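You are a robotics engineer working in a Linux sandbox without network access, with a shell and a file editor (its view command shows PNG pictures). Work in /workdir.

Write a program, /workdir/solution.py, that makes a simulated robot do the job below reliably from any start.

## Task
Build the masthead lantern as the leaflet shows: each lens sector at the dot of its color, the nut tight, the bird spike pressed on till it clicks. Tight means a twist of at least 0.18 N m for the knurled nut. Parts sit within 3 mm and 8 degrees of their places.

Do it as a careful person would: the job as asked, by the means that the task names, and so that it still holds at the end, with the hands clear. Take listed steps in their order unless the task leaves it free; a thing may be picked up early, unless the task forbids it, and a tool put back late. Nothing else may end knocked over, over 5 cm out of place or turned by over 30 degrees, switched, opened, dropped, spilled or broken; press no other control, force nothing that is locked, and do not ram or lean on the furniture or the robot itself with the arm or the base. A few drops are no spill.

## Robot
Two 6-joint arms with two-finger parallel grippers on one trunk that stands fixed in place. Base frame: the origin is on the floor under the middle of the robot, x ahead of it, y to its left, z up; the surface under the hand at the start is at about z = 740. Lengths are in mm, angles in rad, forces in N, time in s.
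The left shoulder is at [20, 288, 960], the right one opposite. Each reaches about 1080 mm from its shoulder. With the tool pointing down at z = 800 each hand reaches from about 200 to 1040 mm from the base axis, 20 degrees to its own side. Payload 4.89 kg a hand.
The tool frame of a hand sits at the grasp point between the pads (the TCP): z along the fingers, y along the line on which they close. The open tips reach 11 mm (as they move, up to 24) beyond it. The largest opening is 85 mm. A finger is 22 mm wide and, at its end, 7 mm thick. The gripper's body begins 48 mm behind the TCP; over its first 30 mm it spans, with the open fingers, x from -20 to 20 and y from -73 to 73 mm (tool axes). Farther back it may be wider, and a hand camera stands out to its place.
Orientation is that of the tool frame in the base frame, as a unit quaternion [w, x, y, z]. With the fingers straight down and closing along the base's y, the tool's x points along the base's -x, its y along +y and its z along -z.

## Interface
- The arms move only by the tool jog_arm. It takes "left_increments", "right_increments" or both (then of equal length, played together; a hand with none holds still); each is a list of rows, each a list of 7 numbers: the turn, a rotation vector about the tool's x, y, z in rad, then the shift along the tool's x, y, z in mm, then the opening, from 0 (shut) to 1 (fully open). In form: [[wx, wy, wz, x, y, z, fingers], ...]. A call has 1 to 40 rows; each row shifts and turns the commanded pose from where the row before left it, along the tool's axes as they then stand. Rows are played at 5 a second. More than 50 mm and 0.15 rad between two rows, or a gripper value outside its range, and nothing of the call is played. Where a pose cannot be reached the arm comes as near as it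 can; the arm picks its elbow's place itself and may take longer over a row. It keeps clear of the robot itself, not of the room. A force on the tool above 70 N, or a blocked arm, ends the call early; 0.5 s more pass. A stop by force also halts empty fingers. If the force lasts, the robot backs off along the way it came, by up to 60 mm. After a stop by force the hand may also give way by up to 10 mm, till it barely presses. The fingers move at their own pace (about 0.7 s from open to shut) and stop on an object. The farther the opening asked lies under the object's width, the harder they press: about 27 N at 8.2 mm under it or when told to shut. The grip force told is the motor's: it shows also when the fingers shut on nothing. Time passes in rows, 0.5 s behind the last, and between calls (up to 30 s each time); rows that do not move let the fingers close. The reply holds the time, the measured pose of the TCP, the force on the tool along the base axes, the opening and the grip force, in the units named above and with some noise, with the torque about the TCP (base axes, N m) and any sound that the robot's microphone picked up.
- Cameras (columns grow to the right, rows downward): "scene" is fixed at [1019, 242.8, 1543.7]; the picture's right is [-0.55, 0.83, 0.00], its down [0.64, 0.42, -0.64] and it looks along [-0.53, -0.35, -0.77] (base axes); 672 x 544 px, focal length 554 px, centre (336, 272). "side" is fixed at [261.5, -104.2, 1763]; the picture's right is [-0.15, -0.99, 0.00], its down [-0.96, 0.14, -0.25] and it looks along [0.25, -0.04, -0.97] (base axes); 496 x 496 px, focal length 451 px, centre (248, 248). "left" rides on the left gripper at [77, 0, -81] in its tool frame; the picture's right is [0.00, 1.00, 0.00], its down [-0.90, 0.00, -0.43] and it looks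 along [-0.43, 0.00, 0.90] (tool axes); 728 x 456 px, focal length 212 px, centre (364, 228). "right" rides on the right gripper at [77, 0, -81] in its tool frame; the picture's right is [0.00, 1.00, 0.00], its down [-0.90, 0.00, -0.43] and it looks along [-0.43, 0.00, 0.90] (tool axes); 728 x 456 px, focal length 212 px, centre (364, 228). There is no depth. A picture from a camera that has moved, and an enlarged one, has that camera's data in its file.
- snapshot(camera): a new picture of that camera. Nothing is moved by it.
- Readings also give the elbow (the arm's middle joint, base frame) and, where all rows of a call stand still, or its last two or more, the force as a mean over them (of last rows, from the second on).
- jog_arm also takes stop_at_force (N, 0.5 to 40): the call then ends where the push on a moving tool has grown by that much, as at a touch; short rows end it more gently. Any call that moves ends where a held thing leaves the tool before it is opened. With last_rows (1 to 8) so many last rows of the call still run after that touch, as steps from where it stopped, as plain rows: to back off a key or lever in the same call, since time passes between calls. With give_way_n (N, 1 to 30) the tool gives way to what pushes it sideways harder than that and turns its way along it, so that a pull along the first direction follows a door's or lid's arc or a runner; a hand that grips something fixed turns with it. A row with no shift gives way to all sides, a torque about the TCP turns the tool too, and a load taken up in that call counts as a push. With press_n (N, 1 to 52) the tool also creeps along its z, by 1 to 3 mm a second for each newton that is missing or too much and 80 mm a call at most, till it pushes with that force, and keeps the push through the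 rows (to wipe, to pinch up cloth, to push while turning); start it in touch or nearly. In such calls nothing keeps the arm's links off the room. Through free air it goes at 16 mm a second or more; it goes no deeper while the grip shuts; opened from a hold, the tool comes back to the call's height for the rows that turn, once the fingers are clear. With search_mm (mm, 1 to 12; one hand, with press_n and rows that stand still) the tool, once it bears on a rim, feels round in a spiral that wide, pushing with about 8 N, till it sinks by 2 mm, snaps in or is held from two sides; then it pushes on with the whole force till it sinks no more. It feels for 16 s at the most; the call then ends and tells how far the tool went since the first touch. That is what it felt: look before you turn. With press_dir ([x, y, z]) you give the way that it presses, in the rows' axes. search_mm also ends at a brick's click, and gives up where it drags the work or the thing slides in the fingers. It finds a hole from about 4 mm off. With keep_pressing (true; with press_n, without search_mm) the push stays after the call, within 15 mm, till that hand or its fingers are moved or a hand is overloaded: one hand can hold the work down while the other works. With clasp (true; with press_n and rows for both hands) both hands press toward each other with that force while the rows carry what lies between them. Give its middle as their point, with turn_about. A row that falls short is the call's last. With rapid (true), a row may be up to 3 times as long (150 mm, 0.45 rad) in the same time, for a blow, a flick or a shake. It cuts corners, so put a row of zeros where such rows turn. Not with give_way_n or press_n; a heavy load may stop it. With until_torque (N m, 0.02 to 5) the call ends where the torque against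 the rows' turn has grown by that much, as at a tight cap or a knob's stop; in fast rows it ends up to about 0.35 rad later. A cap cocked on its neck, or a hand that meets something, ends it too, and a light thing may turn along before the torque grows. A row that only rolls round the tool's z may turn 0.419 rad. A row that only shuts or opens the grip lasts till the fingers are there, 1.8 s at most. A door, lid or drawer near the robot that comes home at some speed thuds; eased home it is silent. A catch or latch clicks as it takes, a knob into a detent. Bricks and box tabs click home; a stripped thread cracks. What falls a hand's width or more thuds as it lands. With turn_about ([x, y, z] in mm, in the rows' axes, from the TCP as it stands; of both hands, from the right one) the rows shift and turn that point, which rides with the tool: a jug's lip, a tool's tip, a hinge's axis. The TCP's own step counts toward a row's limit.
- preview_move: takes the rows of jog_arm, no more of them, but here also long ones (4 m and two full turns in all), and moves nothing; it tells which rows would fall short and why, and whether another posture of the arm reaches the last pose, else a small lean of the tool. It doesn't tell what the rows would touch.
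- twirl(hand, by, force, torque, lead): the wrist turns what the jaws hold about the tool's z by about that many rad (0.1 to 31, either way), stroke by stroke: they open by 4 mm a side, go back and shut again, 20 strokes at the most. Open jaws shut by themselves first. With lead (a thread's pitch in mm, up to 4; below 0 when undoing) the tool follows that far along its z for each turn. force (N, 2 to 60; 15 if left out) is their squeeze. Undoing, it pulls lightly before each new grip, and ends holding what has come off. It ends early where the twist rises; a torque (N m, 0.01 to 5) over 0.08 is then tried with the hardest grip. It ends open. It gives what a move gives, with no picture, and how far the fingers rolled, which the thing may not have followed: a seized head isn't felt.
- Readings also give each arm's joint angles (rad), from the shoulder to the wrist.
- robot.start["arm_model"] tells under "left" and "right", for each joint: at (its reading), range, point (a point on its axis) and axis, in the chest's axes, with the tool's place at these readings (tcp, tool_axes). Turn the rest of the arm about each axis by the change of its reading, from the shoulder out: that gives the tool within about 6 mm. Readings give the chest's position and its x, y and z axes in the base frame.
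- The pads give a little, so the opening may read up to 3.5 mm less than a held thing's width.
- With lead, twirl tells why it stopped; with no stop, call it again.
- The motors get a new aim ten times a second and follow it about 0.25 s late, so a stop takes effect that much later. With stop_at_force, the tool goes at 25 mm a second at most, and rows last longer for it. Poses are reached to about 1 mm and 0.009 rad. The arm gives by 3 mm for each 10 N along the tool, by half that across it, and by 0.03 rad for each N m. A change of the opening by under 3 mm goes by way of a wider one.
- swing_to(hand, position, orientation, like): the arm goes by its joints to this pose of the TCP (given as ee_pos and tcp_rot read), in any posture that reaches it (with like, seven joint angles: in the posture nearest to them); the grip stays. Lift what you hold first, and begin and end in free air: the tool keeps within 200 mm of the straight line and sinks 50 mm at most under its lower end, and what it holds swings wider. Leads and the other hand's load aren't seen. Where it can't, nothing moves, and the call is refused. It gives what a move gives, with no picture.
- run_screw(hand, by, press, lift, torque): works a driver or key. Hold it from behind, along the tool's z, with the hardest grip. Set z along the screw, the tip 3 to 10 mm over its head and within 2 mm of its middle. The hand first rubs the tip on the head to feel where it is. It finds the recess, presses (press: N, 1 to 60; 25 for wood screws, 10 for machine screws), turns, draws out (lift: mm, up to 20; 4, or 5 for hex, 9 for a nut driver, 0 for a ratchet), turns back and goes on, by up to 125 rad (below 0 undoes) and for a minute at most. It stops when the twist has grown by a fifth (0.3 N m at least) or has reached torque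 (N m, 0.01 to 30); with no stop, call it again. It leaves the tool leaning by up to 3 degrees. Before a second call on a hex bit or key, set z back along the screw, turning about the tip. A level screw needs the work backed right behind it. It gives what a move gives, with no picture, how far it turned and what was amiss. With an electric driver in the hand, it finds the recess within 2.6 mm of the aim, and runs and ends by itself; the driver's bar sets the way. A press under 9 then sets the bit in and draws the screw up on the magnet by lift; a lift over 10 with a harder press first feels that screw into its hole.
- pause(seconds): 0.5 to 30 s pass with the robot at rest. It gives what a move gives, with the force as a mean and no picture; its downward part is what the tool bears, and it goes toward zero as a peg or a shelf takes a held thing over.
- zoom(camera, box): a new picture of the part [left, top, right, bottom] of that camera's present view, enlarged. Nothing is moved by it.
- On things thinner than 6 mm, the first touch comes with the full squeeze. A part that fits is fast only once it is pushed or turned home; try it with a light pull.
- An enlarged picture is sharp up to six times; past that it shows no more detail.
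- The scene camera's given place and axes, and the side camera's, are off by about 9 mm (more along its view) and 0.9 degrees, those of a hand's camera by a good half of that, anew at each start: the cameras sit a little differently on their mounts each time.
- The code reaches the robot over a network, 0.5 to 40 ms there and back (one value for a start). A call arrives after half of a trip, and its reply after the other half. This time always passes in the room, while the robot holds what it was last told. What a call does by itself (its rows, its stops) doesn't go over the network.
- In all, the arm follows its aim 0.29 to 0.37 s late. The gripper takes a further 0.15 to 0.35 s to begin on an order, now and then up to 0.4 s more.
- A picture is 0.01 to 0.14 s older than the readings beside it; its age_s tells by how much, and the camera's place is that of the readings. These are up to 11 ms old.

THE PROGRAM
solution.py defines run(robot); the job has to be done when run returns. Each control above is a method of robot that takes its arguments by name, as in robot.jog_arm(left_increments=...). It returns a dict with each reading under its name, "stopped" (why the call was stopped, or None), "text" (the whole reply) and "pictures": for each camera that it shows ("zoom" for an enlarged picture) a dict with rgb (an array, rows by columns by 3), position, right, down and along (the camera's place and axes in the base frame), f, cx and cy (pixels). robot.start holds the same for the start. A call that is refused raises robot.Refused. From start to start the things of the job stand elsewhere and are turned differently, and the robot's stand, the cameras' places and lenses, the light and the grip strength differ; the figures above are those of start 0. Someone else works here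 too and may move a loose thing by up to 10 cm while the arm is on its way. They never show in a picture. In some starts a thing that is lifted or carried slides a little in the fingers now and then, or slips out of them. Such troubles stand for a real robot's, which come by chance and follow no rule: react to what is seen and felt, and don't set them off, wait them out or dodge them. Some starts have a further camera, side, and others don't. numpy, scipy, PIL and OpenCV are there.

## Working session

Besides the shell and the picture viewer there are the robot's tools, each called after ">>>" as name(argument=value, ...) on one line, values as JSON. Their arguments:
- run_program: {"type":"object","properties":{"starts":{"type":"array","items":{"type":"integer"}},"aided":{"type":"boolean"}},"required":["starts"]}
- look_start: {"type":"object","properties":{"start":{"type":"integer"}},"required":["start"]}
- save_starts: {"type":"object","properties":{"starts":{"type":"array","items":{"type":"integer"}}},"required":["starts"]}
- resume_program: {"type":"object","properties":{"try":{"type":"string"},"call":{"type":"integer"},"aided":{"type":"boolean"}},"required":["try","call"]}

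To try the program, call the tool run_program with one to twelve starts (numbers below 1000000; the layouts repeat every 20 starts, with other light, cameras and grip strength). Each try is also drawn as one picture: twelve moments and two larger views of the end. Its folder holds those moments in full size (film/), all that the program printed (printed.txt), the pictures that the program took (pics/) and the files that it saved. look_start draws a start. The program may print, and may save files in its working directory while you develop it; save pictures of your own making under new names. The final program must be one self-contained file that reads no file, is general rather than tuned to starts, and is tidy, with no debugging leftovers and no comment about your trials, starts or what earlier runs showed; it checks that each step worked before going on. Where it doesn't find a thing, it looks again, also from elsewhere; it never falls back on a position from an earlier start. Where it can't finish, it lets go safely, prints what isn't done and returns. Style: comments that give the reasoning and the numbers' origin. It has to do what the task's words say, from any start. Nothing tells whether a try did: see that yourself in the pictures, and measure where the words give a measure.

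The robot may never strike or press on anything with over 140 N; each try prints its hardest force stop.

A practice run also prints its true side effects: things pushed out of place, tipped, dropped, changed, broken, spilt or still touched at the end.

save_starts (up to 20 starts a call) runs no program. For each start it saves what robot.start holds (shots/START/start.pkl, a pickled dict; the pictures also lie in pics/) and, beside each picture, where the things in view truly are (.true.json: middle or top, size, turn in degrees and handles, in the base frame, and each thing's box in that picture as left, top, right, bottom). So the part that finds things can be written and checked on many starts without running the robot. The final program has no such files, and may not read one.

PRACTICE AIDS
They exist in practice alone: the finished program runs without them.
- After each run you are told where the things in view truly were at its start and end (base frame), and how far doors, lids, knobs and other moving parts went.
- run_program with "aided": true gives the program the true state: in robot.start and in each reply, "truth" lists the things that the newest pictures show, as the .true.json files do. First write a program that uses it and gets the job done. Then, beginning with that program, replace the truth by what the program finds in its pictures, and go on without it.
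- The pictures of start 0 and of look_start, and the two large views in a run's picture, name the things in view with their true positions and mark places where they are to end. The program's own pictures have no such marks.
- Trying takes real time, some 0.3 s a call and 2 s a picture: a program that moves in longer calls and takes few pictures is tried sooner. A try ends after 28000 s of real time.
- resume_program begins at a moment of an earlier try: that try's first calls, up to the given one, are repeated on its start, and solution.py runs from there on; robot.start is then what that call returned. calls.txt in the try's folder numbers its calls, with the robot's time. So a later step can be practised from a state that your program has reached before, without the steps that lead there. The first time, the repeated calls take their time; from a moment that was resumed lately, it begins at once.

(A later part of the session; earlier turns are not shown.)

View /workdir/v/a.png

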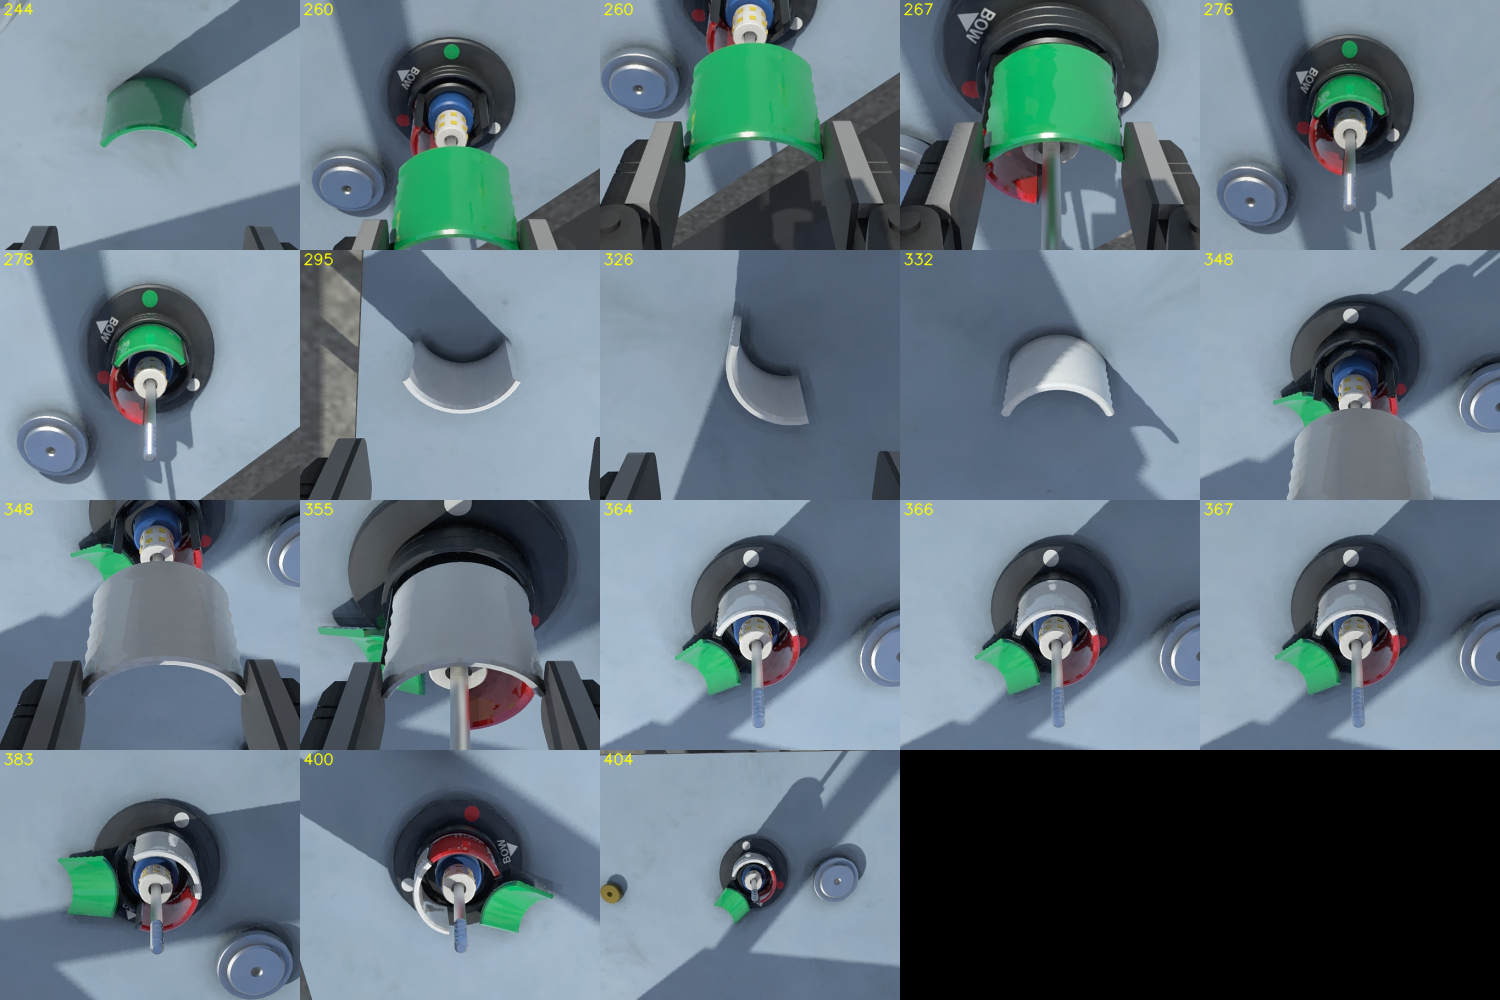

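View /workdir/v/b.png

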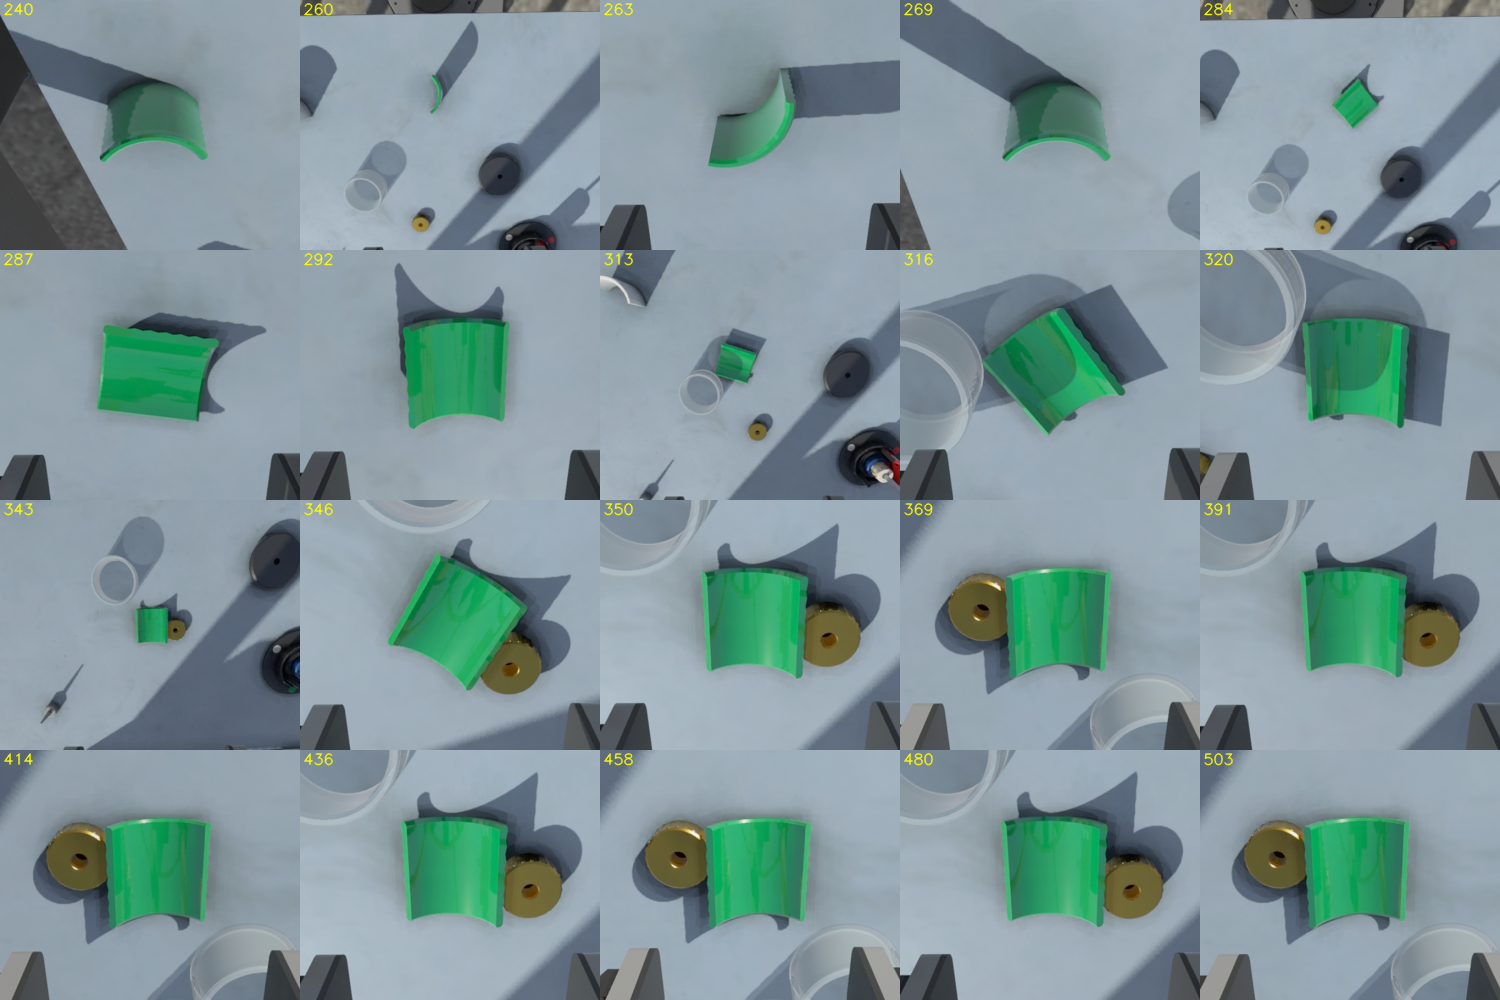

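```bash
cd /workdir/dev; wc -l *.py | tail -40; cat head.py; cat job.py
```

```text
    18 t_col.py
    15 t_core.py
    26 t_det.py
    41 t_fall.py
    18 t_fob.py
    16 t_fob2.py
    21 t_fob3.py
    22 t_fob4.py
    13 t_fp.py
     9 t_g.py
    32 t_held.py
    26 t_hold.py
    21 t_leaf.py
    20 t_map.py
    40 t_map2.py
    12 t_map3.py
    16 t_miss.py
    16 t_n30.py
    14 t_nut.py
     9 t_prof.py
    16 t_rel.py
    21 t_seat.py
    35 t_seat2.py
    33 t_sec.py
     9 t_sl.py
     8 t_slip.py
    28 t_stack.py
    11 t_stock.py
    29 t_tb.py
    11 t_v.py
   502 vision.py
   398 vision_v24.py
    40 x_drop.py
    15 x_flip.py
    32 x_nut.py
    42 x_nut2.py
    47 x_nut3.py
    18 x_park.py
    19 x_sec.py
  7242 total
"""Build the masthead lantern.

The two hand cameras do all the seeing. They survey the table, are calibrated on the three dots of the lantern's base,
and then measure every part before it is gripped, again in the fingers, and again where it was put. The program keeps
a picture of the table in mind and always does the next thing that the first unfinished step asks for, so a part that
has been moved, has slipped or has toppled is simply found again, stood up if need be, and brought back.

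Lengths are in mm, angles in rad and forces in N, in the robot's base frame unless said otherwise. The sizes of the
parts and of the gripper were measured from pictures and by touch.
"""
from vision import *

# ---------------------------------------------------------------------------------------------------------------------
# The table and what is on it
# ---------------------------------------------------------------------------------------------------------------------

# The leaflet's steps: name, kind, and the height of the part's underside over the table in the finished lantern.
STEPS = [("driver module", "driver", 10), ("lower lamp core", "core", 32), ("red sector", "red", 16),
         ("green sector", "green", 16), ("white sector", "white", 16), ("middle deck", "deck", 55),
         ("upper lamp core", "core", 74), ("anchor light lens", "anchor", 69), ("hood", "hood", 97),
         ("knurled nut", "nut", 111), ("bird spike", "spike", 125)]
# Heights of the base's centre rod, of the three posts between the sectors, and of the collar round their groove.
ROD_TOP, POST_TOP, COLLAR_TOP = 134, 59, 22
# This clears any part however it lies: the largest is 58 mm across.
CARRYING_HEIGHT = 62
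# How high up a part the fingertips end. As low as can be, for a safe hold, but the tips must clear what the part is
# set upon. A sector is held by its two edges, so the tips come down on the posts when its foot is just in the groove.
TIP_HEIGHT = dict(driver=10, core=10, deck=2.5, anchor=16, hood=2.5, nut=2, spike=3, red=39.5, green=39.5, white=39.5)
# Turn and lean (degrees) of the hand, and where the base then lies in the tool frame: near and far, left and right,
# so that a shift of the camera can be told from a turn.
CALIBRATION_POSES = [(0, 0, (0, 0, 400)), (0, 0, (0, 100, 190)), (90, -25, (0, 0, 190)), (90, 20, (0, 0, 190)),
                     (90, 0, (100, 0, 82)), (0, 0, (0, 0, 170)), (-90, 0, (100, 0, 82)), (-90, 20, (0, 0, 190)),
                     (-90, -25, (0, 0, 190)), (-90, 0, (0, 0, 400)), (0, 0, (0, -100, 190))]


@dataclass(eq=False)
class Part:
    name: str
    kind: str
    seat: float
    pose: Pose = None           # None while it is lost
    near: np.ndarray = None     # where to look for it first when it is lost
    seated: bool = False
    tries: int = 0

    def __post_init__(self):
        self.shape = SHAPES[self.kind]
        self.sector = self.kind in DOTS
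        self.edge = 24.5 * np.cos(self.shape.half) * self.sector    # x of the line between a sector's two edges
        self.place = Pose(UP * self.seat, spin(UP * DOTS.get(self.kind, 0)))

    @property
    def middle(self):
        return self.pose.out(self.shape.middle)

    def width(self, hold):
        """Between the pads, when the part has the pose `hold` in the tool frame."""
        return np.ptp(self.shape.hull @ hold.axes[1])

    def tilt(self, pose):
        """From upright. A sector lying on its edges counts as upside down: it too takes two moves to stand up."""
        rise = pose.axes[2, 2] if self.kind in ONE_WAY_UP else abs(pose.axes[2, 2])
        if self.sector and rise < 0.5 and pose.axes[2, 0] > 0.5:
            return np.pi
        return np.arccos(np.clip(rise, -1, 1))


class Bench:
    """What is on the table, as the hand cameras see it, and how to move the hands clear of it."""

    def __init__(self, robot):
        self.arms = [Arm(robot, "left"), Arm(robot, "right")]
        self.arm = self.arms[1]                 # the one at work; the other is parked
        self.parts = [Part(*step) for step in STEPS]
        self.table_z, self.base = 740.0, None   # the height given for the table, till it is measured
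        self.leaflet, self.free_spots, self.not_table = np.zeros((0, 4)), np.zeros((0, 3)), np.zeros((0, 3))
        self.held = self.hold = None            # the part in the fingers, and its pose in the tool frame

    def in_turn(self):
        return sorted(self.arms, key=lambda arm: arm is not self.arm)

    def loose_things(self, but=None):
        """Upright cylinders (x, y, radius, top) around the leaflet and the parts on the table."""
        found = [self.leaflet]
        for part in self.parts:
            if part.pose and not part.seated and part is not but and part is not self.held:
                hull = part.pose.out(part.shape.hull)
                found.append([(*part.middle[:2], apart(hull, part.middle).max(), hull[:, 2].max())])
        return np.vstack(found)

    def obstacles(self, but=None, shy=0):
        """The same with flange, body and rod of the lantern as far as it is built, made wider by `shy`. The rod
        counts as 15 mm in radius, or it could pass between the points of the hand's hull."""
        top = max([POST_TOP] + [part.seat + part.shape.height for part in self.parts if part.seated])
        steps = (46, 6), (32, min(top, 111)), (15, max(top, ROD_TOP))
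        return np.vstack([self.loose_things(but)] + [(*self.base.pos[:2], radius + shy, self.table_z + height)
                                                     for radius, height in steps if self.base])

    @staticmethod
    def gaps(points, obstacles):
        """How far each point is beside each obstacle, and how far above it."""
        near = obstacles[apart(obstacles, points[0]) < 400]
        return apart(points[:, None], near) - near[:, 2], points[:, 2:] - near[:, 3]

    def room(self, arm, tool, opening, obstacles):
        """The least distance from the hand to anything on the table, up to 15 mm; -inf if it meets the table."""
        points = arm.hull(tool, opening)
        if points[:, 2].min() < self.table_z + 0.4:
            return -np.inf
        return np.maximum(*self.gaps(points, obstacles)).min(initial=15)

    def clear_of_things(self, tool):
        """The pose within reach, and raised till the hand is in free air."""
        tool = self.arm.within_reach(tool)
        while self.room(self.arm, tool, self.arm.opening, self.obstacles(shy=10)) < 15:
            tool = self.arm.within_reach(tool.shifted(15 * UP))
        return tool

    def route(self, arm, goal):
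        """Corners of a way that is only as high as the things under it ask, so that a part that slips doesn't fall
        far. The lantern is shunned by 40 mm in case it has been moved."""
        way = [arm.aim] + [arm.within_reach(pose) for pose in arm.between(arm.aim, goal, 30)[:-1]] + [goal]
        obstacles, heights = self.obstacles(shy=40), []
        for tool in way:
            points = arm.hull(tool, arm.opening)
            if self.held:
                points = np.vstack([points, (tool @ self.hold).out(self.held.shape.hull[::5])])
            beside, above = self.gaps(points, obstacles)
            heights.append(tool.pos[2] + max(self.table_z + CARRYING_HEIGHT - points[:, 2].min(),
                                             12 - above[beside < 25].min(initial=1e3)))
        heights[0], heights[-1] = max(heights[0], arm.aim.pos[2]), max(heights[-1], goal.pos[2])
        index = np.arange(len(way))     # the arm cuts corners, so it climbs a step early and by ramps
        heights = (heights - 25 * np.maximum(abs(index - index[:, None]) - 1, 0)).max(1)
        return [tool.shifted(UP * (z - tool.pos[2])) for tool, z in zip(way, heights)] + [goal]

    def travel(self, goal, arm=None):
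        arm = arm or self.arm
        for _ in range(2):
            arrived = arm.move(*self.route(arm, goal), step=45)
            self.check_grip()
            if arrived:
                return
            if arm.overloaded:
                break
        raise Blocked(f"the {arm.side} arm cannot get to {goal.pos.round()}")

    def presses_on(self, width):
        """Whether the fingers press on a thing about this wide; the pads give up to 3.5 mm."""
        return self.arm.squeeze > 2 and -6 < self.arm.width - width < 4

    def check_grip(self):
        if self.held and not self.presses_on(self.held.width(self.hold)):
            raise Dropped

    def go_and_look(self, tool):
        """A picture from where the arm has got to serves as well, should it fall short."""
        with suppress(Blocked):
            self.travel(tool)

    def park(self, arm):
        spot = Pose([660, 520 * arm.sign, self.table_z + 530], tool_axes(0))    # well above the other arm's work
        if norm(arm.tool.pos - spot.pos) > 10:
            self.travel(spot, arm)

    def use(self, arm):
        self.park(self.arms[arm is self.arms[0]])
        self.arm = arm

    def view(self, point, reach):
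        return View(self.arm.picture(point, reach), self.arm.mount, self.arm.table_tint)

    def look_from_above(self, point, height):
        self.go_and_look(self.arm.within_reach(Pose([point[0] + 20, point[1], self.table_z + height], tool_axes(0))))
        return self.arm.picture(np.array([*point[:2], self.table_z]), 170)

    def survey(self, shift=0):
        """Overlapping pictures of all the table within reach, each arm on its own side, from over the leaflet's top.
        Most of what they show is table, which tells each camera's colour cast."""
        views = []
        for arm in self.in_turn():
            self.use(arm)
            tiles = [(x, 150) for x in (290, 510, 730)] + [(x, 430) for x in (730, 510, 290)]
            pictures = [self.look_from_above((x + shift, (y + shift) * arm.sign), 370) for x, y in tiles]
            tints = np.vstack([log_colour(picture["rgb"][::6, ::6]).reshape(-1, 3) @ TINT.T for picture in pictures])
            arm.table_tint = np.median(tints, axis=0)
            arm.table_tint = np.median(tints[bare(tints - arm.table_tint)], axis=0)
            views += [(arm, View(picture, arm.mount, arm.table_tint)) for picture in pictures]
        return views

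    def map_table(self, views):
        """On a 10 mm grid: large patches that no view shows as table are the floor or the leaflet. The leaflet
        stands beyond the parts, leans back by 30 degrees (1.7 mm up for each mm) and is 200 deep and 265 high."""
        cells = np.stack(np.meshgrid(np.arange(150, 1000, 10), np.arange(-700, 701, 10), indexing="ij"), -1)
        cells = np.dstack([cells, np.full(cells.shape[:2], self.table_z)])
        covered = np.ones(cells.shape[:2], np.uint8)
        for view in views:
            pixels = view.project(cells)
            covered &= ~(view.shows(pixels) & bare(sample(view.tint, pixels)))
        for part in self.parts:
            if part.pose:
                covered &= apart(cells, part.middle) > part.shape.radius + 12
        covered = cv2.morphologyEx(cv2.medianBlur(covered, 3), cv2.MORPH_OPEN, np.ones((3, 3)))
        _, labels, stats, _ = cv2.connectedComponentsWithStats(covered)
        covered &= stats[labels, cv2.CC_STAT_AREA] > 200
        ahead = covered * (cells[..., 0] > 500) * (np.abs(cells[..., 1]) < 550)
        behind = 10 * np.cumsum(ahead, axis=0)
        rim = ahead > cv2.erode(ahead, np.ones((3, 3)))
        some = (ahead > 0) & (behind < 200) & (rim | (behind % 20 == 10) & (cells[..., 1] % 20 == 0))
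        self.leaflet = np.c_[cells[some][:, :2], np.where(rim, 8, 12)[some],
                             self.table_z + np.minimum(10 + 1.7 * behind[some], 265)]
        self.free_spots = cells[::3, ::3][cv2.dilate(covered, np.ones((15, 15)))[::3, ::3] == 0]
        # A part that stands at the table's edge makes a bulge in the floor's patch; 90 mm are more than any part.
        self.not_table = cells[cv2.morphologyEx(covered, cv2.MORPH_OPEN, np.ones((9, 9))) > 0]

    def identify(self, views):
        """Share the sightings of upright parts out among the steps, the clearest first. A white sector looks like
        a piece of the anchor lens, so it comes last."""
        sightings = [(share - (kind == "white"), kind, pose) for view in views for kind in {p.kind for p in self.parts}
                     for share, pose in detect(view, kind, self.table_z) if share > 0.42]
        for _, kind, pose in sorted(sightings, key=lambda sighting: -sighting[0]):
            part = next((p for p in self.parts if p.kind == kind and p.pose is None), None)
            if part and self.vacant(pose.out(part.shape.middle), part):
                part.pose = pose

    def others(self, part):
        return [other for other in self.parts if other.pose and other is not part and not other.seated]

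    def vacant(self, spot, part):
        """Whether the part's middle can be there: not on the lantern, another part, the leaflet or the floor."""
        return (apart(spot, self.base.pos) > 36
                and all(apart(spot, other.middle) > other.shape.radius * (1 - 0.5 * other.sector) + 3
                        for other in self.others(part))
                and (apart(self.not_table, spot) < 15).sum() < 6)

    def sightings(self, view, part, fallen=True):
        known = [other.pose.out(other.shape.hull) for other in self.others(part)]
        known.append(self.base.out(SHAPES["base"].hull))
        known.append(self.leaflet[self.leaflet[:, 3] > self.table_z + 40][:, [0, 1, 3]])
        return detect(view, part.kind, self.table_z, fallen, lambda spot: self.vacant(spot, part), known)

    def grounded(self, pose):
        return pose.shifted(UP * (self.table_z - pose.pos[2]))

    def explore(self):
        """Find the base, calibrate both cameras on it, and then read the same pictures again for the parts."""
        for shift in (0, 70, -50):
            views = self.survey(shift)
            found = list(filter(None, (detect_base(view, self.table_z) for _, view in views)))
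            if found:
                break
        else:
            raise Trouble("the lantern base is nowhere to be seen")
        self.base = self.grounded(max(found, key=lambda hit: hit[0])[1])
        self.map_table([view for _, view in views])
        for arm in self.in_turn():
            self.calibrate(arm)
< truncated lines 298-684 >
...es slide the rest of the way.
LET_GO_WITHIN = dict(driver=70, core=45, deck=30, anchor=7, hood=7, nut=8, spike=4)
# A part's worst corner may seem this far from its place: the leaflet's 3 mm and a little for the measuring.
SEATED_WITHIN = 3.5
# The twists asked of the seated nut, try by try, till it has withstood two. The first are well over the task's
# 0.18 N m, as the wrist's sensor is noisy by 0.02. The pads of a weak gripper slide round the nut before that, though
# each try takes it a little farther; so the last ones ask for less.
PROOFS = [0.26] * 6 + [0.23] * 3 + [0.2] * 4


class Builder(Handler):
    def hover_over_base(self, part):
        """Carry the part to the lantern and measure both. Returns the seat, or None if that is out of reach."""
        for _ in range(4):
            seat, entry = self.destination(self.arm, part, self.hold, self.arm.aim, MOUNT)
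            if seat is None:
                return None
            self.travel(self.tool_for(seat).shifted(entry))
            before = self.base
            if self.track_base():
                self.measure_hold()
                return self.base @ before.inverse() @ seat
            self.search_base()
        raise Trouble("the lantern base cannot be measured")

    def thread_on_rod(self, part, seat):
        """True once the part is down the rod as far as the hand can follow it. It is pushed harder where it rubs
        on the way, but not where it stands on the rod's tip."""
        arm, tool = self.arm, self.tool_for(seat)
        arm.settle(tool.shifted(UP * (ROD_TOP + 4 - part.seat)), self.hold.pos)
        self.check_grip()
        lowest = max(self.table_z + LOWEST_OVER_ROD, tool.pos[2] - (3 if part.kind == "spike" else 1))
        for force in (6, 10, 14):
            stopped = arm.touch(UP * (lowest - arm.aim.pos[2]), force)
            self.check_grip()
            height = self.bottom() - part.seat
            if not stopped or height < (8 if part.kind == "nut" else 1) or force > 6 and self.bottom() > ROD_TOP - 3:
                break
        return height < LET_GO_WITHIN[part.kind]

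    def lower_into_groove(self, part, seat):
        """True once the sector's foot is in the groove, with the fingertips down on the posts. It comes down beside
        the base, passes 9 mm over the collar, and is drawn in against the posts, which lines it up."""
        arm, outward = self.arm, seat.axes[:, 0]
        arm.move(self.tool_for(seat).shifted(SECTOR_ENTRY * outward + 40 * UP), step=25)
        self.check_grip()
        stopped = arm.touch(-25 * UP, 5) or arm.touch((3 - SECTOR_ENTRY) * outward, 3)
        self.check_grip()
        if stopped:
            return False
        self.measure_hold()
        arm.move(self.tool_for(seat).shifted(8.5 * UP - 0.5 * outward), step=2)
        arm.touch(-12 * UP, 4, 1.5)
        self.check_grip()
        return self.bottom() < COLLAR_TOP

    def mount(self, part):
        seat = self.hover_over_base(part)
        askew = part.sector and abs(self.hold.axes[1, 0]) > np.sin(deg(12))    # it has turned, and is barely held
        if seat is None or askew:
            self.put_down(SHIFT)
        elif (self.lower_into_groove if part.sector else self.thread_on_rod)(part, seat):
            self.let_go(self.arm.width + 9)
            self.review(part)
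        else:
            self.lift_off()

    def lift_off(self):
        self.arm.move(self.arm.aim.shifted(UP * (ROD_TOP + 14 - self.bottom())), step=10)
        self.check_grip()

    def find_on_base(self, view, part):
        """The part's pose at its seat or, if it is one for the rod, anywhere above; None if it isn't there. Of a
        sector only the top rim counts, as the groove has the outline of its foot."""
        pose, shape = self.base @ part.place, part.shape
        if not part.sector:
            pose, _ = best_of(view, shape, [pose.shifted(z * UP) for z in range(ROD_TOP - part.seat)], 0, 1)
        pose, _ = fit(view, shape, pose, freedom(0.7, 0.7, 0.7, 0.04 if part.sector else 0.02, 0.04 * part.sector))
        points, pixels, along = view.trace(shape, pose)
        upper = pose.into(points)[:, 2] > 40 * part.sector - 1
        return pose if view.nearest(pixels[upper], along[upper], 1.5)[0].mean() > 0.43 else None

    def out_of_seat(self, part):
        """How far the part's worst corner is from where it belongs."""
        seat = self.base @ part.place
        return norm(part.pose.out(part.shape.hull) - seat.out(part.shape.hull), axis=1).max() if part.pose else np.inf

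    def check_seat(self, part, within=SEATED_WITHIN):
        """Look whether the part sits right, from other sides too if it doesn't seem to. A sector that isn't seen
        upright has most likely tipped outward, so it is tucked in before the next look."""
        part.near = self.base.pos
        for turn in (None, 1.2, -1.2):
            if part.sector and turn:
                self.tuck(part)
            part.pose = self.find_on_base(self.inspect_base(turn, None if part.sector else part), part)
            part.seated = self.out_of_seat(part) < within
            if part.seated:
                return
        if part.sector:
            part.pose = None

    def tuck(self, part):
        """Push a sector that has tipped outward back upright, 13 mm under its top, with the side of the shut fingers
        (11 mm from the TCP): from well outside the flange to 1 mm short of the sector's 26 mm radius."""
        seat = self.base @ part.place
        for arm in self.in_turn():
            yaw = min(seat.yaw, seat.yaw + np.pi, key=lambda yaw: abs(wrap(yaw - arm.facing(seat.pos))))
            tool = Pose(self.base.pos + 68 * seat.axes[:, 0] + UP * (47 + fingertip(0)), tool_axes(yaw))
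            if arm.reaches(tool):
                break
        else:
            return
        self.use(arm)
        arm.opening = 0
        self.travel(tool.shifted(25 * UP))
        if not arm.touch(-25 * UP, 5):
            arm.touch(-30 * seat.axes[:, 0], 4, 2)
            arm.move(tool, step=10)

    def review(self, part):
        """After a part was let go or has fallen over the base: see that it sits and that the sectors, which stand
        loose until the deck is on, still do. A part that hangs on the rod is taken off again."""
        self.check_seat(part, dict(nut=10, spike=6).get(part.kind, SEATED_WITHIN))  # these two are not yet home
        if not any(other.seated for other in self.parts if other.kind == "deck"):
            for other in self.parts:
                if other.sector and other.seated and other is not part:
                    self.check_seat(other)
        if part.pose and not part.seated:
            self.take_back(part)

    def take_back(self, part):
        arm = self.arm
        tool = min(self.top_grips(arm, part), key=lambda grip: grip[1])[0]
        tool = tool.shifted(UP * max(0, self.table_z + LOWEST_OVER_ROD - 2 - tool.pos[2]))
        arm.opening = 2 * part.shape.radius + 10
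        self.travel(tool.shifted(UP * (self.table_z + ROD_TOP + 14 - part.pose.pos[2])))
        self.take(part, tool)
        if self.held:
            self.lift_off()
        else:
            self.check_seat(part)
            if not part.seated:
                raise Trouble(f"the {part.name} is stuck on the rod")

    def advance(self, part):
        """Do the next thing that the part's state asks for."""
        part.tries += 1
        if part.tries > 30:
            raise Trouble(f"the {part.name} could not be put in place")
        if self.held and not self.presses_on(part.width(self.hold)):
            print(f"The {part.name} slipped from the fingers.")
            part.pose, part.near = None, self.arm.tool.pos
            self.let_go(part.width(self.hold) + 16)
            if apart(part.near, self.base.pos) < 60:
                self.review(part)
        elif self.held:
            self.mount(part)
        elif part.pose:
            self.fetch(part)
        else:
            self.search(part)

    def holding_poses(self):
        """Ways for a hand to press the flange down: leaning by 45 degrees, clear of the other hand, its fingers
        66 mm apart astride the 60 mm collar. Each with the pose that the hand comes in from."""
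        options, obstacles = [], self.loose_things()
        for (arm, other), yaw in product((self.arms, self.arms[::-1]), deg(np.arange(0, 360, 15))):
            axes = tool_axes(yaw, deg(45))
            tool = Pose(self.base.pos - 20 * heading(yaw) + 6 * UP - axes @ [11, 0, fingertip(66)], axes)
            back = tool.shifted(8 * UP - 110 * axes[:, 2])
            if arm.reaches(tool) and arm.reaches(back) and other.reaches(self.over_nut(other, 90)):
                room = min(self.room(arm, pose, 66, obstacles) for pose in (tool, back))
                if room > 3:
                    options.append((abs(wrap(yaw + arm.sign * deg(60))) - room / 10, arm, other, tool, back))
        return [option[1:] for option in sorted(options, key=lambda option: option[0])]

    def over_nut(self, arm, height):
        """The hand on the lantern's axis, its fingertips this far over the hood."""
        return Pose(self.base.pos + UP * (111 + height + fingertip(26)), tool_axes(arm.facing(self.base.pos)))

    def hold_base(self):
        """The base stands loose and would turn with the nut, so one hand presses it down; returns that hand.
        20 N at the flange holds about twice the twist asked."""
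        options = self.holding_poses()
        for _ in range(15):
            if not options:
                break
            holder, turner, tool, back = options.pop(0)
            before = self.base
            self.use(turner)
            self.inspect_base(0)
            if apart(self.base.pos, before.pos) < 10:
                if not holder.can_visit([back.shifted(60 * UP), back, tool]):
                    continue
                holder.opening = 66
                self.travel(back, holder)
                self.inspect_base(0)
            if apart(self.base.pos, before.pos) >= 10:
                options = self.holding_poses()
                continue
            tool, along = tool.shifted(self.base.pos - before.pos), tool.axes[:, 2]
            if holder.move(tool.shifted(8 * UP - 30 * along), step=20) and not holder.touch(30 * along, 6):
                holder.touch(-12 * UP, 4)
                holder.press_down(20)
                if holder.force[2] > 12 and norm(holder.tool.pos - tool.pos) < 6:
                    return holder
            self.release_base(holder)
        raise Trouble("no hand can hold the base while the nut is turned")

    def release_base(self, holder):
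        holder.back_off(12 * UP)
        holder.back_off(-100 * holder.aim.axes[:, 2])

    def turn_nut(self, thread, **options):
        """Turn the nut, which has this much thread still to go. Returns what is left then, and whether the twist
        rose to the torque asked. Each call ends a little off the axis, so the hand is first brought back there."""
        arm = self.arm
        spot = self.over_nut(arm, 3.5 + max(0, thread)).pos
        if norm(arm.tool.pos - spot) > 1.5:
            arm.settle(Pose(spot, tool_axes(yaw_and_lean(arm.tool.axes)[0])), 0 * UP)
        rolled = arm.twirl(lead=PITCH, **options)
        return thread - PITCH * rolled / (2 * np.pi), "torque asked" in (arm.stopped or "")

    def run_down(self, thread):
        """True once the nut is tight. For the last half turn and one to spare the grip is hard, or the pads might
        slide round the seated nut without the wrist feeling it."""
        for _ in range(12):
            thread, felt = self.turn_nut(thread, by=5.2, torque=PROOFS[0], force=15 if thread > 0.5 else 50)
            if felt or thread < -0.6:
                break
        withstood = 0
        for torque in PROOFS:
            withstood += self.turn_nut(thread, by=1, torque=torque, force=50)[1]
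            if withstood == 2:
                return True
        return False

    def tighten(self, nut):
        """One hand holds the base and the other turns; then a look shows whether the nut has come down."""
        thread, opening = THREAD, 2 * nut.shape.radius + 12
        for _ in range(3):
            holder = self.hold_base()
            try:
                self.track_base()
                self.arm.opening = opening
                self.arm.move(self.over_nut(self.arm, 25), step=20)
                tight = self.run_down(thread)
            finally:
                self.let_go(opening)
                self.release_base(holder)
            self.park(holder)
            self.check_seat(nut)
            if tight and nut.seated:
                return
            if nut.pose:
                thread = float(np.clip(nut.pose.pos[2] - self.table_z - nut.seat, 0, THREAD))
        raise Trouble("the nut does not get tight")

    def press_home(self, spike):
        """The spike mostly clicks as it is put on. If it hasn't, the fingertips press on the shoulder of its
        16 mm cap, on either side of the needle."""
        for force in (10, 16, 24):
            if any(arm.heard_snap for arm in self.arms):
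                return
            self.inspect_base(0)
            self.arm.opening = 9
            above = self.base.pos + UP * (spike.seat + 16 + 12 + fingertip(9))
            self.arm.settle(Pose(above, tool_axes(self.arm.facing(above))), 0 * UP)
            self.arm.touch(-20 * UP, force, 2)
            self.arm.back_off(45 * UP)
        self.check_seat(spike, 1.5)
        if not spike.seated:
            raise Trouble("the bird spike does not click")

    def build(self):
        self.explore()
        for step, part in enumerate(self.parts):
            while undone := [earlier for earlier in self.parts[:step + 1] if not earlier.seated]:
                with suppress(Dropped):
                    self.advance(self.held or undone[0])
            if part.kind == "nut":
                self.tighten(part)
            if part.kind == "spike":
                self.press_home(part)

    def withdraw(self):
        """Set down what is still held, and take both hands away."""
        mishaps = Trouble, Dropped, self.arm.robot.Refused
        with suppress(*mishaps):
            if self.held:
                self.put_down(SHIFT)
        with suppress(*mishaps):
            if self.held:
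                self.arm.touch(-self.bottom() * UP, 3)
                self.let_go(self.arm.width + 16)
        for arm in self.in_turn():
            with suppress(*mishaps):
                self.park(arm)


def run(robot):
    builder = Builder(robot)
    try:
        builder.build()
        print("The lantern is built, the nut is tight and the bird spike is on.")
    except Exception as reason:     # whatever went wrong, the hands have to come clear
        print(f"Stopped: {reason}.")
        print("Not in place:", ", ".join(part.name for part in builder.parts if not part.seated) or "nothing")
    builder.withdraw()
```

```bash
cd /workdir/dev; sed -n 228,440p job.py
```

```text
        known.append(self.leaflet[self.leaflet[:, 3] > self.table_z + 40][:, [0, 1, 3]])
        return detect(view, part.kind, self.table_z, fallen, lambda spot: self.vacant(spot, part), known)

    def grounded(self, pose):
        return pose.shifted(UP * (self.table_z - pose.pos[2]))

    def explore(self):
        """Find the base, calibrate both cameras on it, and then read the same pictures again for the parts."""
        for shift in (0, 70, -50):
            views = self.survey(shift)
            found = list(filter(None, (detect_base(view, self.table_z) for _, view in views)))
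            if found:
                break
        else:
            raise Trouble("the lantern base is nowhere to be seen")
        self.base = self.grounded(max(found, key=lambda hit: hit[0])[1])
        self.map_table([view for _, view in views])
        for arm in self.in_turn():
            self.calibrate(arm)
        for arm, view in views:
            view.remount(arm.mount)
        self.identify([view for _, view in views])
        self.map_table([view for _, view in views])

    def calibrate(self, arm):
        """Find how the camera really sits on the hand from the base's three dots, seen from all round."""
        self.use(arm)
        for _ in range(3):
            seen = []
            for turn, lean, offset in CALIBRATION_POSES:
                axes = tool_axes(arm.facing(self.base.pos) + deg(turn), deg(lean))
                tool = self.clear_of_things(Pose(self.base.pos - axes @ offset, axes))
                if not (arm.reaches(tool) and arm.can_visit([tool])):
                    continue
                self.travel(tool)
                view, before = self.view(self.base.pos, 80), self.base
                found = detect_base(view, self.table_z, lambda spot: apart(spot, before.pos) < 30)
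                if found:
                    seen.append((view, found[1]))
                else:
                    self.search_base()
                    if apart(self.base.pos, before.pos) > 25:   # it was moved, so the views so far don't count
                        seen = []
            mount, base, misfit = adjust(seen) if seen else (None, None, np.inf)
            if misfit < 0.4:
                arm.mount, self.base, self.table_z = mount, base, base.pos[2]
                return
        raise Trouble(f"the {arm.side} camera cannot be calibrated")

    def wide_views(self, point):
        for shift in ((0, 0), (-110, 0), (0, 130), (110, 0), (0, -130)):
            yield View(self.look_from_above(point[:2] + shift, 290), self.arm.mount, self.arm.table_tint)

    def search_base(self):
        """A thing is moved by 100 mm at most."""
        for view in self.wide_views(self.base.pos):
            found = detect_base(view, self.table_z, lambda spot: apart(spot, self.base.pos) < 200)
            if found:
                self.base = self.grounded(found[1])
                return
        raise Trouble("the lantern base is no longer to be seen")

    def recognise(self, part, middle, fallen=True):
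        """The part's pose from a picture taken close to where its middle should be, or None."""
        view = self.view(middle, 55)
        found = self.sightings(view, part, fallen)[:3]
        if fallen and found and found[0][0] < 0.7:
            propped = [prop_up(view, part.kind, pose, self.table_z) for _, pose in found]
            found += [(share - 0.12, pose) for share, pose in propped]
        share, pose = max(found, key=lambda item: item[0], default=(0, None))
        return pose if share > 0.5 else None

    def look_closely(self, part, middle, yaw=None):
        """The same from straight above, with the TCP 90 mm over the part if there is room."""
        yaw = self.arm.facing(middle) if yaw is None else yaw
        self.go_and_look(self.clear_of_things(Pose(middle + 90 * UP, tool_axes(yaw))))
        return self.recognise(part, middle)

    def search_views(self, part):
        """(arm, view, the support that is worth a close look at once): around where the part last was, then all over
        the table. None in place of a view ends a round, and then fainter sightings get their turn."""
        if part.near is not None:
            yield from ((self.arm, view, 0.55) for view in self.wide_views(part.near))
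            yield self.arm, None, 0.35
        for shift in (70, -50):
            views = self.survey(shift)
            self.take_stock([view for _, view in views], part)
            yield from ((arm, view, 0.65) for arm, view in views)
            yield self.arm, None, 0.35

    def take_stock(self, views, lost):
        """Place the other parts anew: the lost one may have knocked one of them away and be where that was."""
        for other in self.others(lost):
            other.pose, other.near = None, other.middle
        self.identify(views)
        lost.pose = None

    def search(self, part):
        part.pose, pending, refuted = None, [], []
        for arm, view, enough in self.search_views(part):
            if view:
                pending += [(share, arm, pose.out(part.shape.middle)) for share, pose in self.sightings(view, part)]
                pending.sort(key=lambda sighting: -sighting[0])
            fresh = (sighting for sighting in pending if all(apart(sighting[2], spot) > 25 for spot in refuted))
            for share, arm, middle in islice(fresh, 3):
                if share > enough:
                    self.use(arm)
                    part.pose = self.look_closely(part, middle)
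                    if part.pose:
                        return
                    refuted.append(middle)
        raise Trouble(f"the {part.name} is nowhere to be seen")

    def track_base(self, perhaps=None):
        """Measure the base anew with what is built on it, and `perhaps` one more part. Returns the view, or None if
        the base isn't where it was."""
        view, fits = self.view(self.base.pos + 20 * UP, 85), []
        for extra in {None, perhaps}:
            stack = Stack([(SHAPES["base"], Pose(0 * UP)), (ROD, Pose(10 * UP))]
                          + [(p.shape, p.place) for p in self.parts if (p.seated or p is extra) and not p.sector])
            pose, _ = best_of(view, stack, [self.base], 8, 1)
            pose, _ = fit(view, stack, turn_to_dots(view, pose, deg(40))[0], freedom(2, 2, yaw=0.05))
            fits.append(fit(view, stack, pose, freedom(0.3, 0.3), (2, 1.5)))
        pose, share = max(fits, key=lambda found: found[1])
        pose, _ = fit(view, DOT_SHAPE, pose, freedom(0.7, 0.7, yaw=0.03), (3, 2, 1.5))
        if share < 0.35 or turn_to_dots(view, pose, deg(4))[1] < 0.3:
            return None
        self.base = pose
        return view

    def inspect_base(self, turn=None, perhaps=None):
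        """Look at the lantern from above with the empty hand, as it stands or at this turn from straight ahead."""
        for _ in range(3):
            yaw, lean = yaw_and_lean(self.arm.aim.axes)
            if turn is not None:
                yaw, lean = self.arm.facing(self.base.pos) + turn, 0
            self.arm.opening = 85
            self.go_and_look(self.arm.within_reach(Pose(self.base.pos + 205 * UP, tool_axes(yaw, lean))))
            view = self.track_base(perhaps)
            if view:
                return view
            self.search_base()
        raise Trouble("the lantern base cannot be measured")


# ---------------------------------------------------------------------------------------------------------------------
# Picking up and putting down
# ---------------------------------------------------------------------------------------------------------------------

# What a grip is for: to carry the part into the lantern, to stand it up, or to shift it to a handier place.
MOUNT, RAISE, SHIFT = "mount", "raise", "shift"
# A sector held by its two edges shoots off like a pip if it slips under a hard squeeze. So the fingers are told only
# this much less than its width, which makes about 15 N.
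SECTOR_SQUEEZE = 4.5
# A sector is brought in from this far outside its seat, where it hangs over the table and not over the base.
SECTOR_ENTRY = 38


class Handler(Bench):
    def __init__(self, robot):
        super().__init__(robot)
        self.failed_grips = []

    def around(self, part, point, yaw, lean, past=0):
        """The hand with its fingertips `past` mm beyond this point of the part, but clear of the table."""
        axes = tool_axes(yaw, lean)
        tip = fingertip(part.width(Pose(0 * UP, axes.T @ part.pose.axes)))
        tool = Pose(part.pose.out(np.array(point)) - (tip - past) * axes[:, 2], axes)
        lowest = tool.pos[2] + tip * axes[2, 2] - 11 * abs(axes[2, 0])
        return tool.shifted(UP * max(0, self.table_z + 1 - lowest))

    def top_grips(self, arm, part):
        """(pose, handicap in mm of room) for an upright part. With a sector the hand leans clear of the rod."""
        ways = ([(part.pose.yaw + np.pi, deg(15), 0), (part.pose.yaw, deg(-15), 2)] if part.sector else
                [(arm.facing(part.pose.pos) + turn, 0, 2 * abs(turn)) for turn in deg(np.arange(-105, 106, 15))])
        for yaw, lean, handicap in ways:
            yield self.around(part, (part.edge, 0, TIP_HEIGHT[part.kind]), yaw, lean), handicap

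    def side_grips(self, arm, part):
        """The same for a part in any position: across it or by its two ends. A lean of about 40 degrees is best,
        as the hand can then tip the part a quarter turn and stay off the table."""
        pose, ways = part.pose, []
        axis, length = pose.axes[:, 2], 15 if part.kind == "spike" else part.shape.height   # the spike by its cap
        if abs(axis[2]) > 0.8:
            yaws = pose.yaw + deg(np.arange(0, 360, 180 if part.sector else 30))
        else:
            yaws = np.arctan2(axis[1], axis[0]) + np.array([0, np.pi])
            if part.kind != "spike":
                ways += product(yaws + np.pi / 2, [22 * part.sector], [0.5])
        ways += product(yaws, [part.edge], (0.5, 0.25, 0.75))
        for (yaw, across, share), lean in product(ways, deg(np.arange(-60, 61, 15))):
            # A sector that lies on its edges offers them only right at the table, to fingers that stand straight.
            poor = part.sector and part.tilt(pose) > 2 and across == part.edge
            if not (poor and lean):
                handicap = 3 * abs(abs(lean) - deg(40)) + 8 * abs(share - 0.5) + 20 * poor
                yield self.around(part, (across, 0, share * length), yaw, lean, past=9), handicap

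    def seats(self, arm, part, hold):
        """Where the part can be brought on the base: round parts may be turned any way."""
        seat = self.base @ part.place
        if part.sector:
            return [seat]
        ahead = arm.facing(seat.pos) - yaw_and_lean(hold.axes.T)[0]
        return [Pose(seat.pos, spin(UP * (ahead + turn))) for turn in deg([0, 30, -30, 60, -60, 90, -90])]

    def parking_places(self, arm, part, hold, tool, errand):
        """Free places within both arms' reach. A part that is upside down is tipped past its side, so that it
        cannot fall back; one that is too flat to be set down with the hand aslant is let go a little higher. One
        that is only shifted is set down crosswise, as the wrist can then take it either way round."""
        obstacles = self.obstacles(but=part)
        free = (apart(self.free_spots[:, None], obstacles) - obstacles[:, 2]).min(1)
        score = np.minimum(free, 90) - 0.1 * apart(self.free_spots, np.array([500, 0, 0]))
        lean, tilt = yaw_and_lean(tool.axes)[1], part.tilt(tool @ hold)
```

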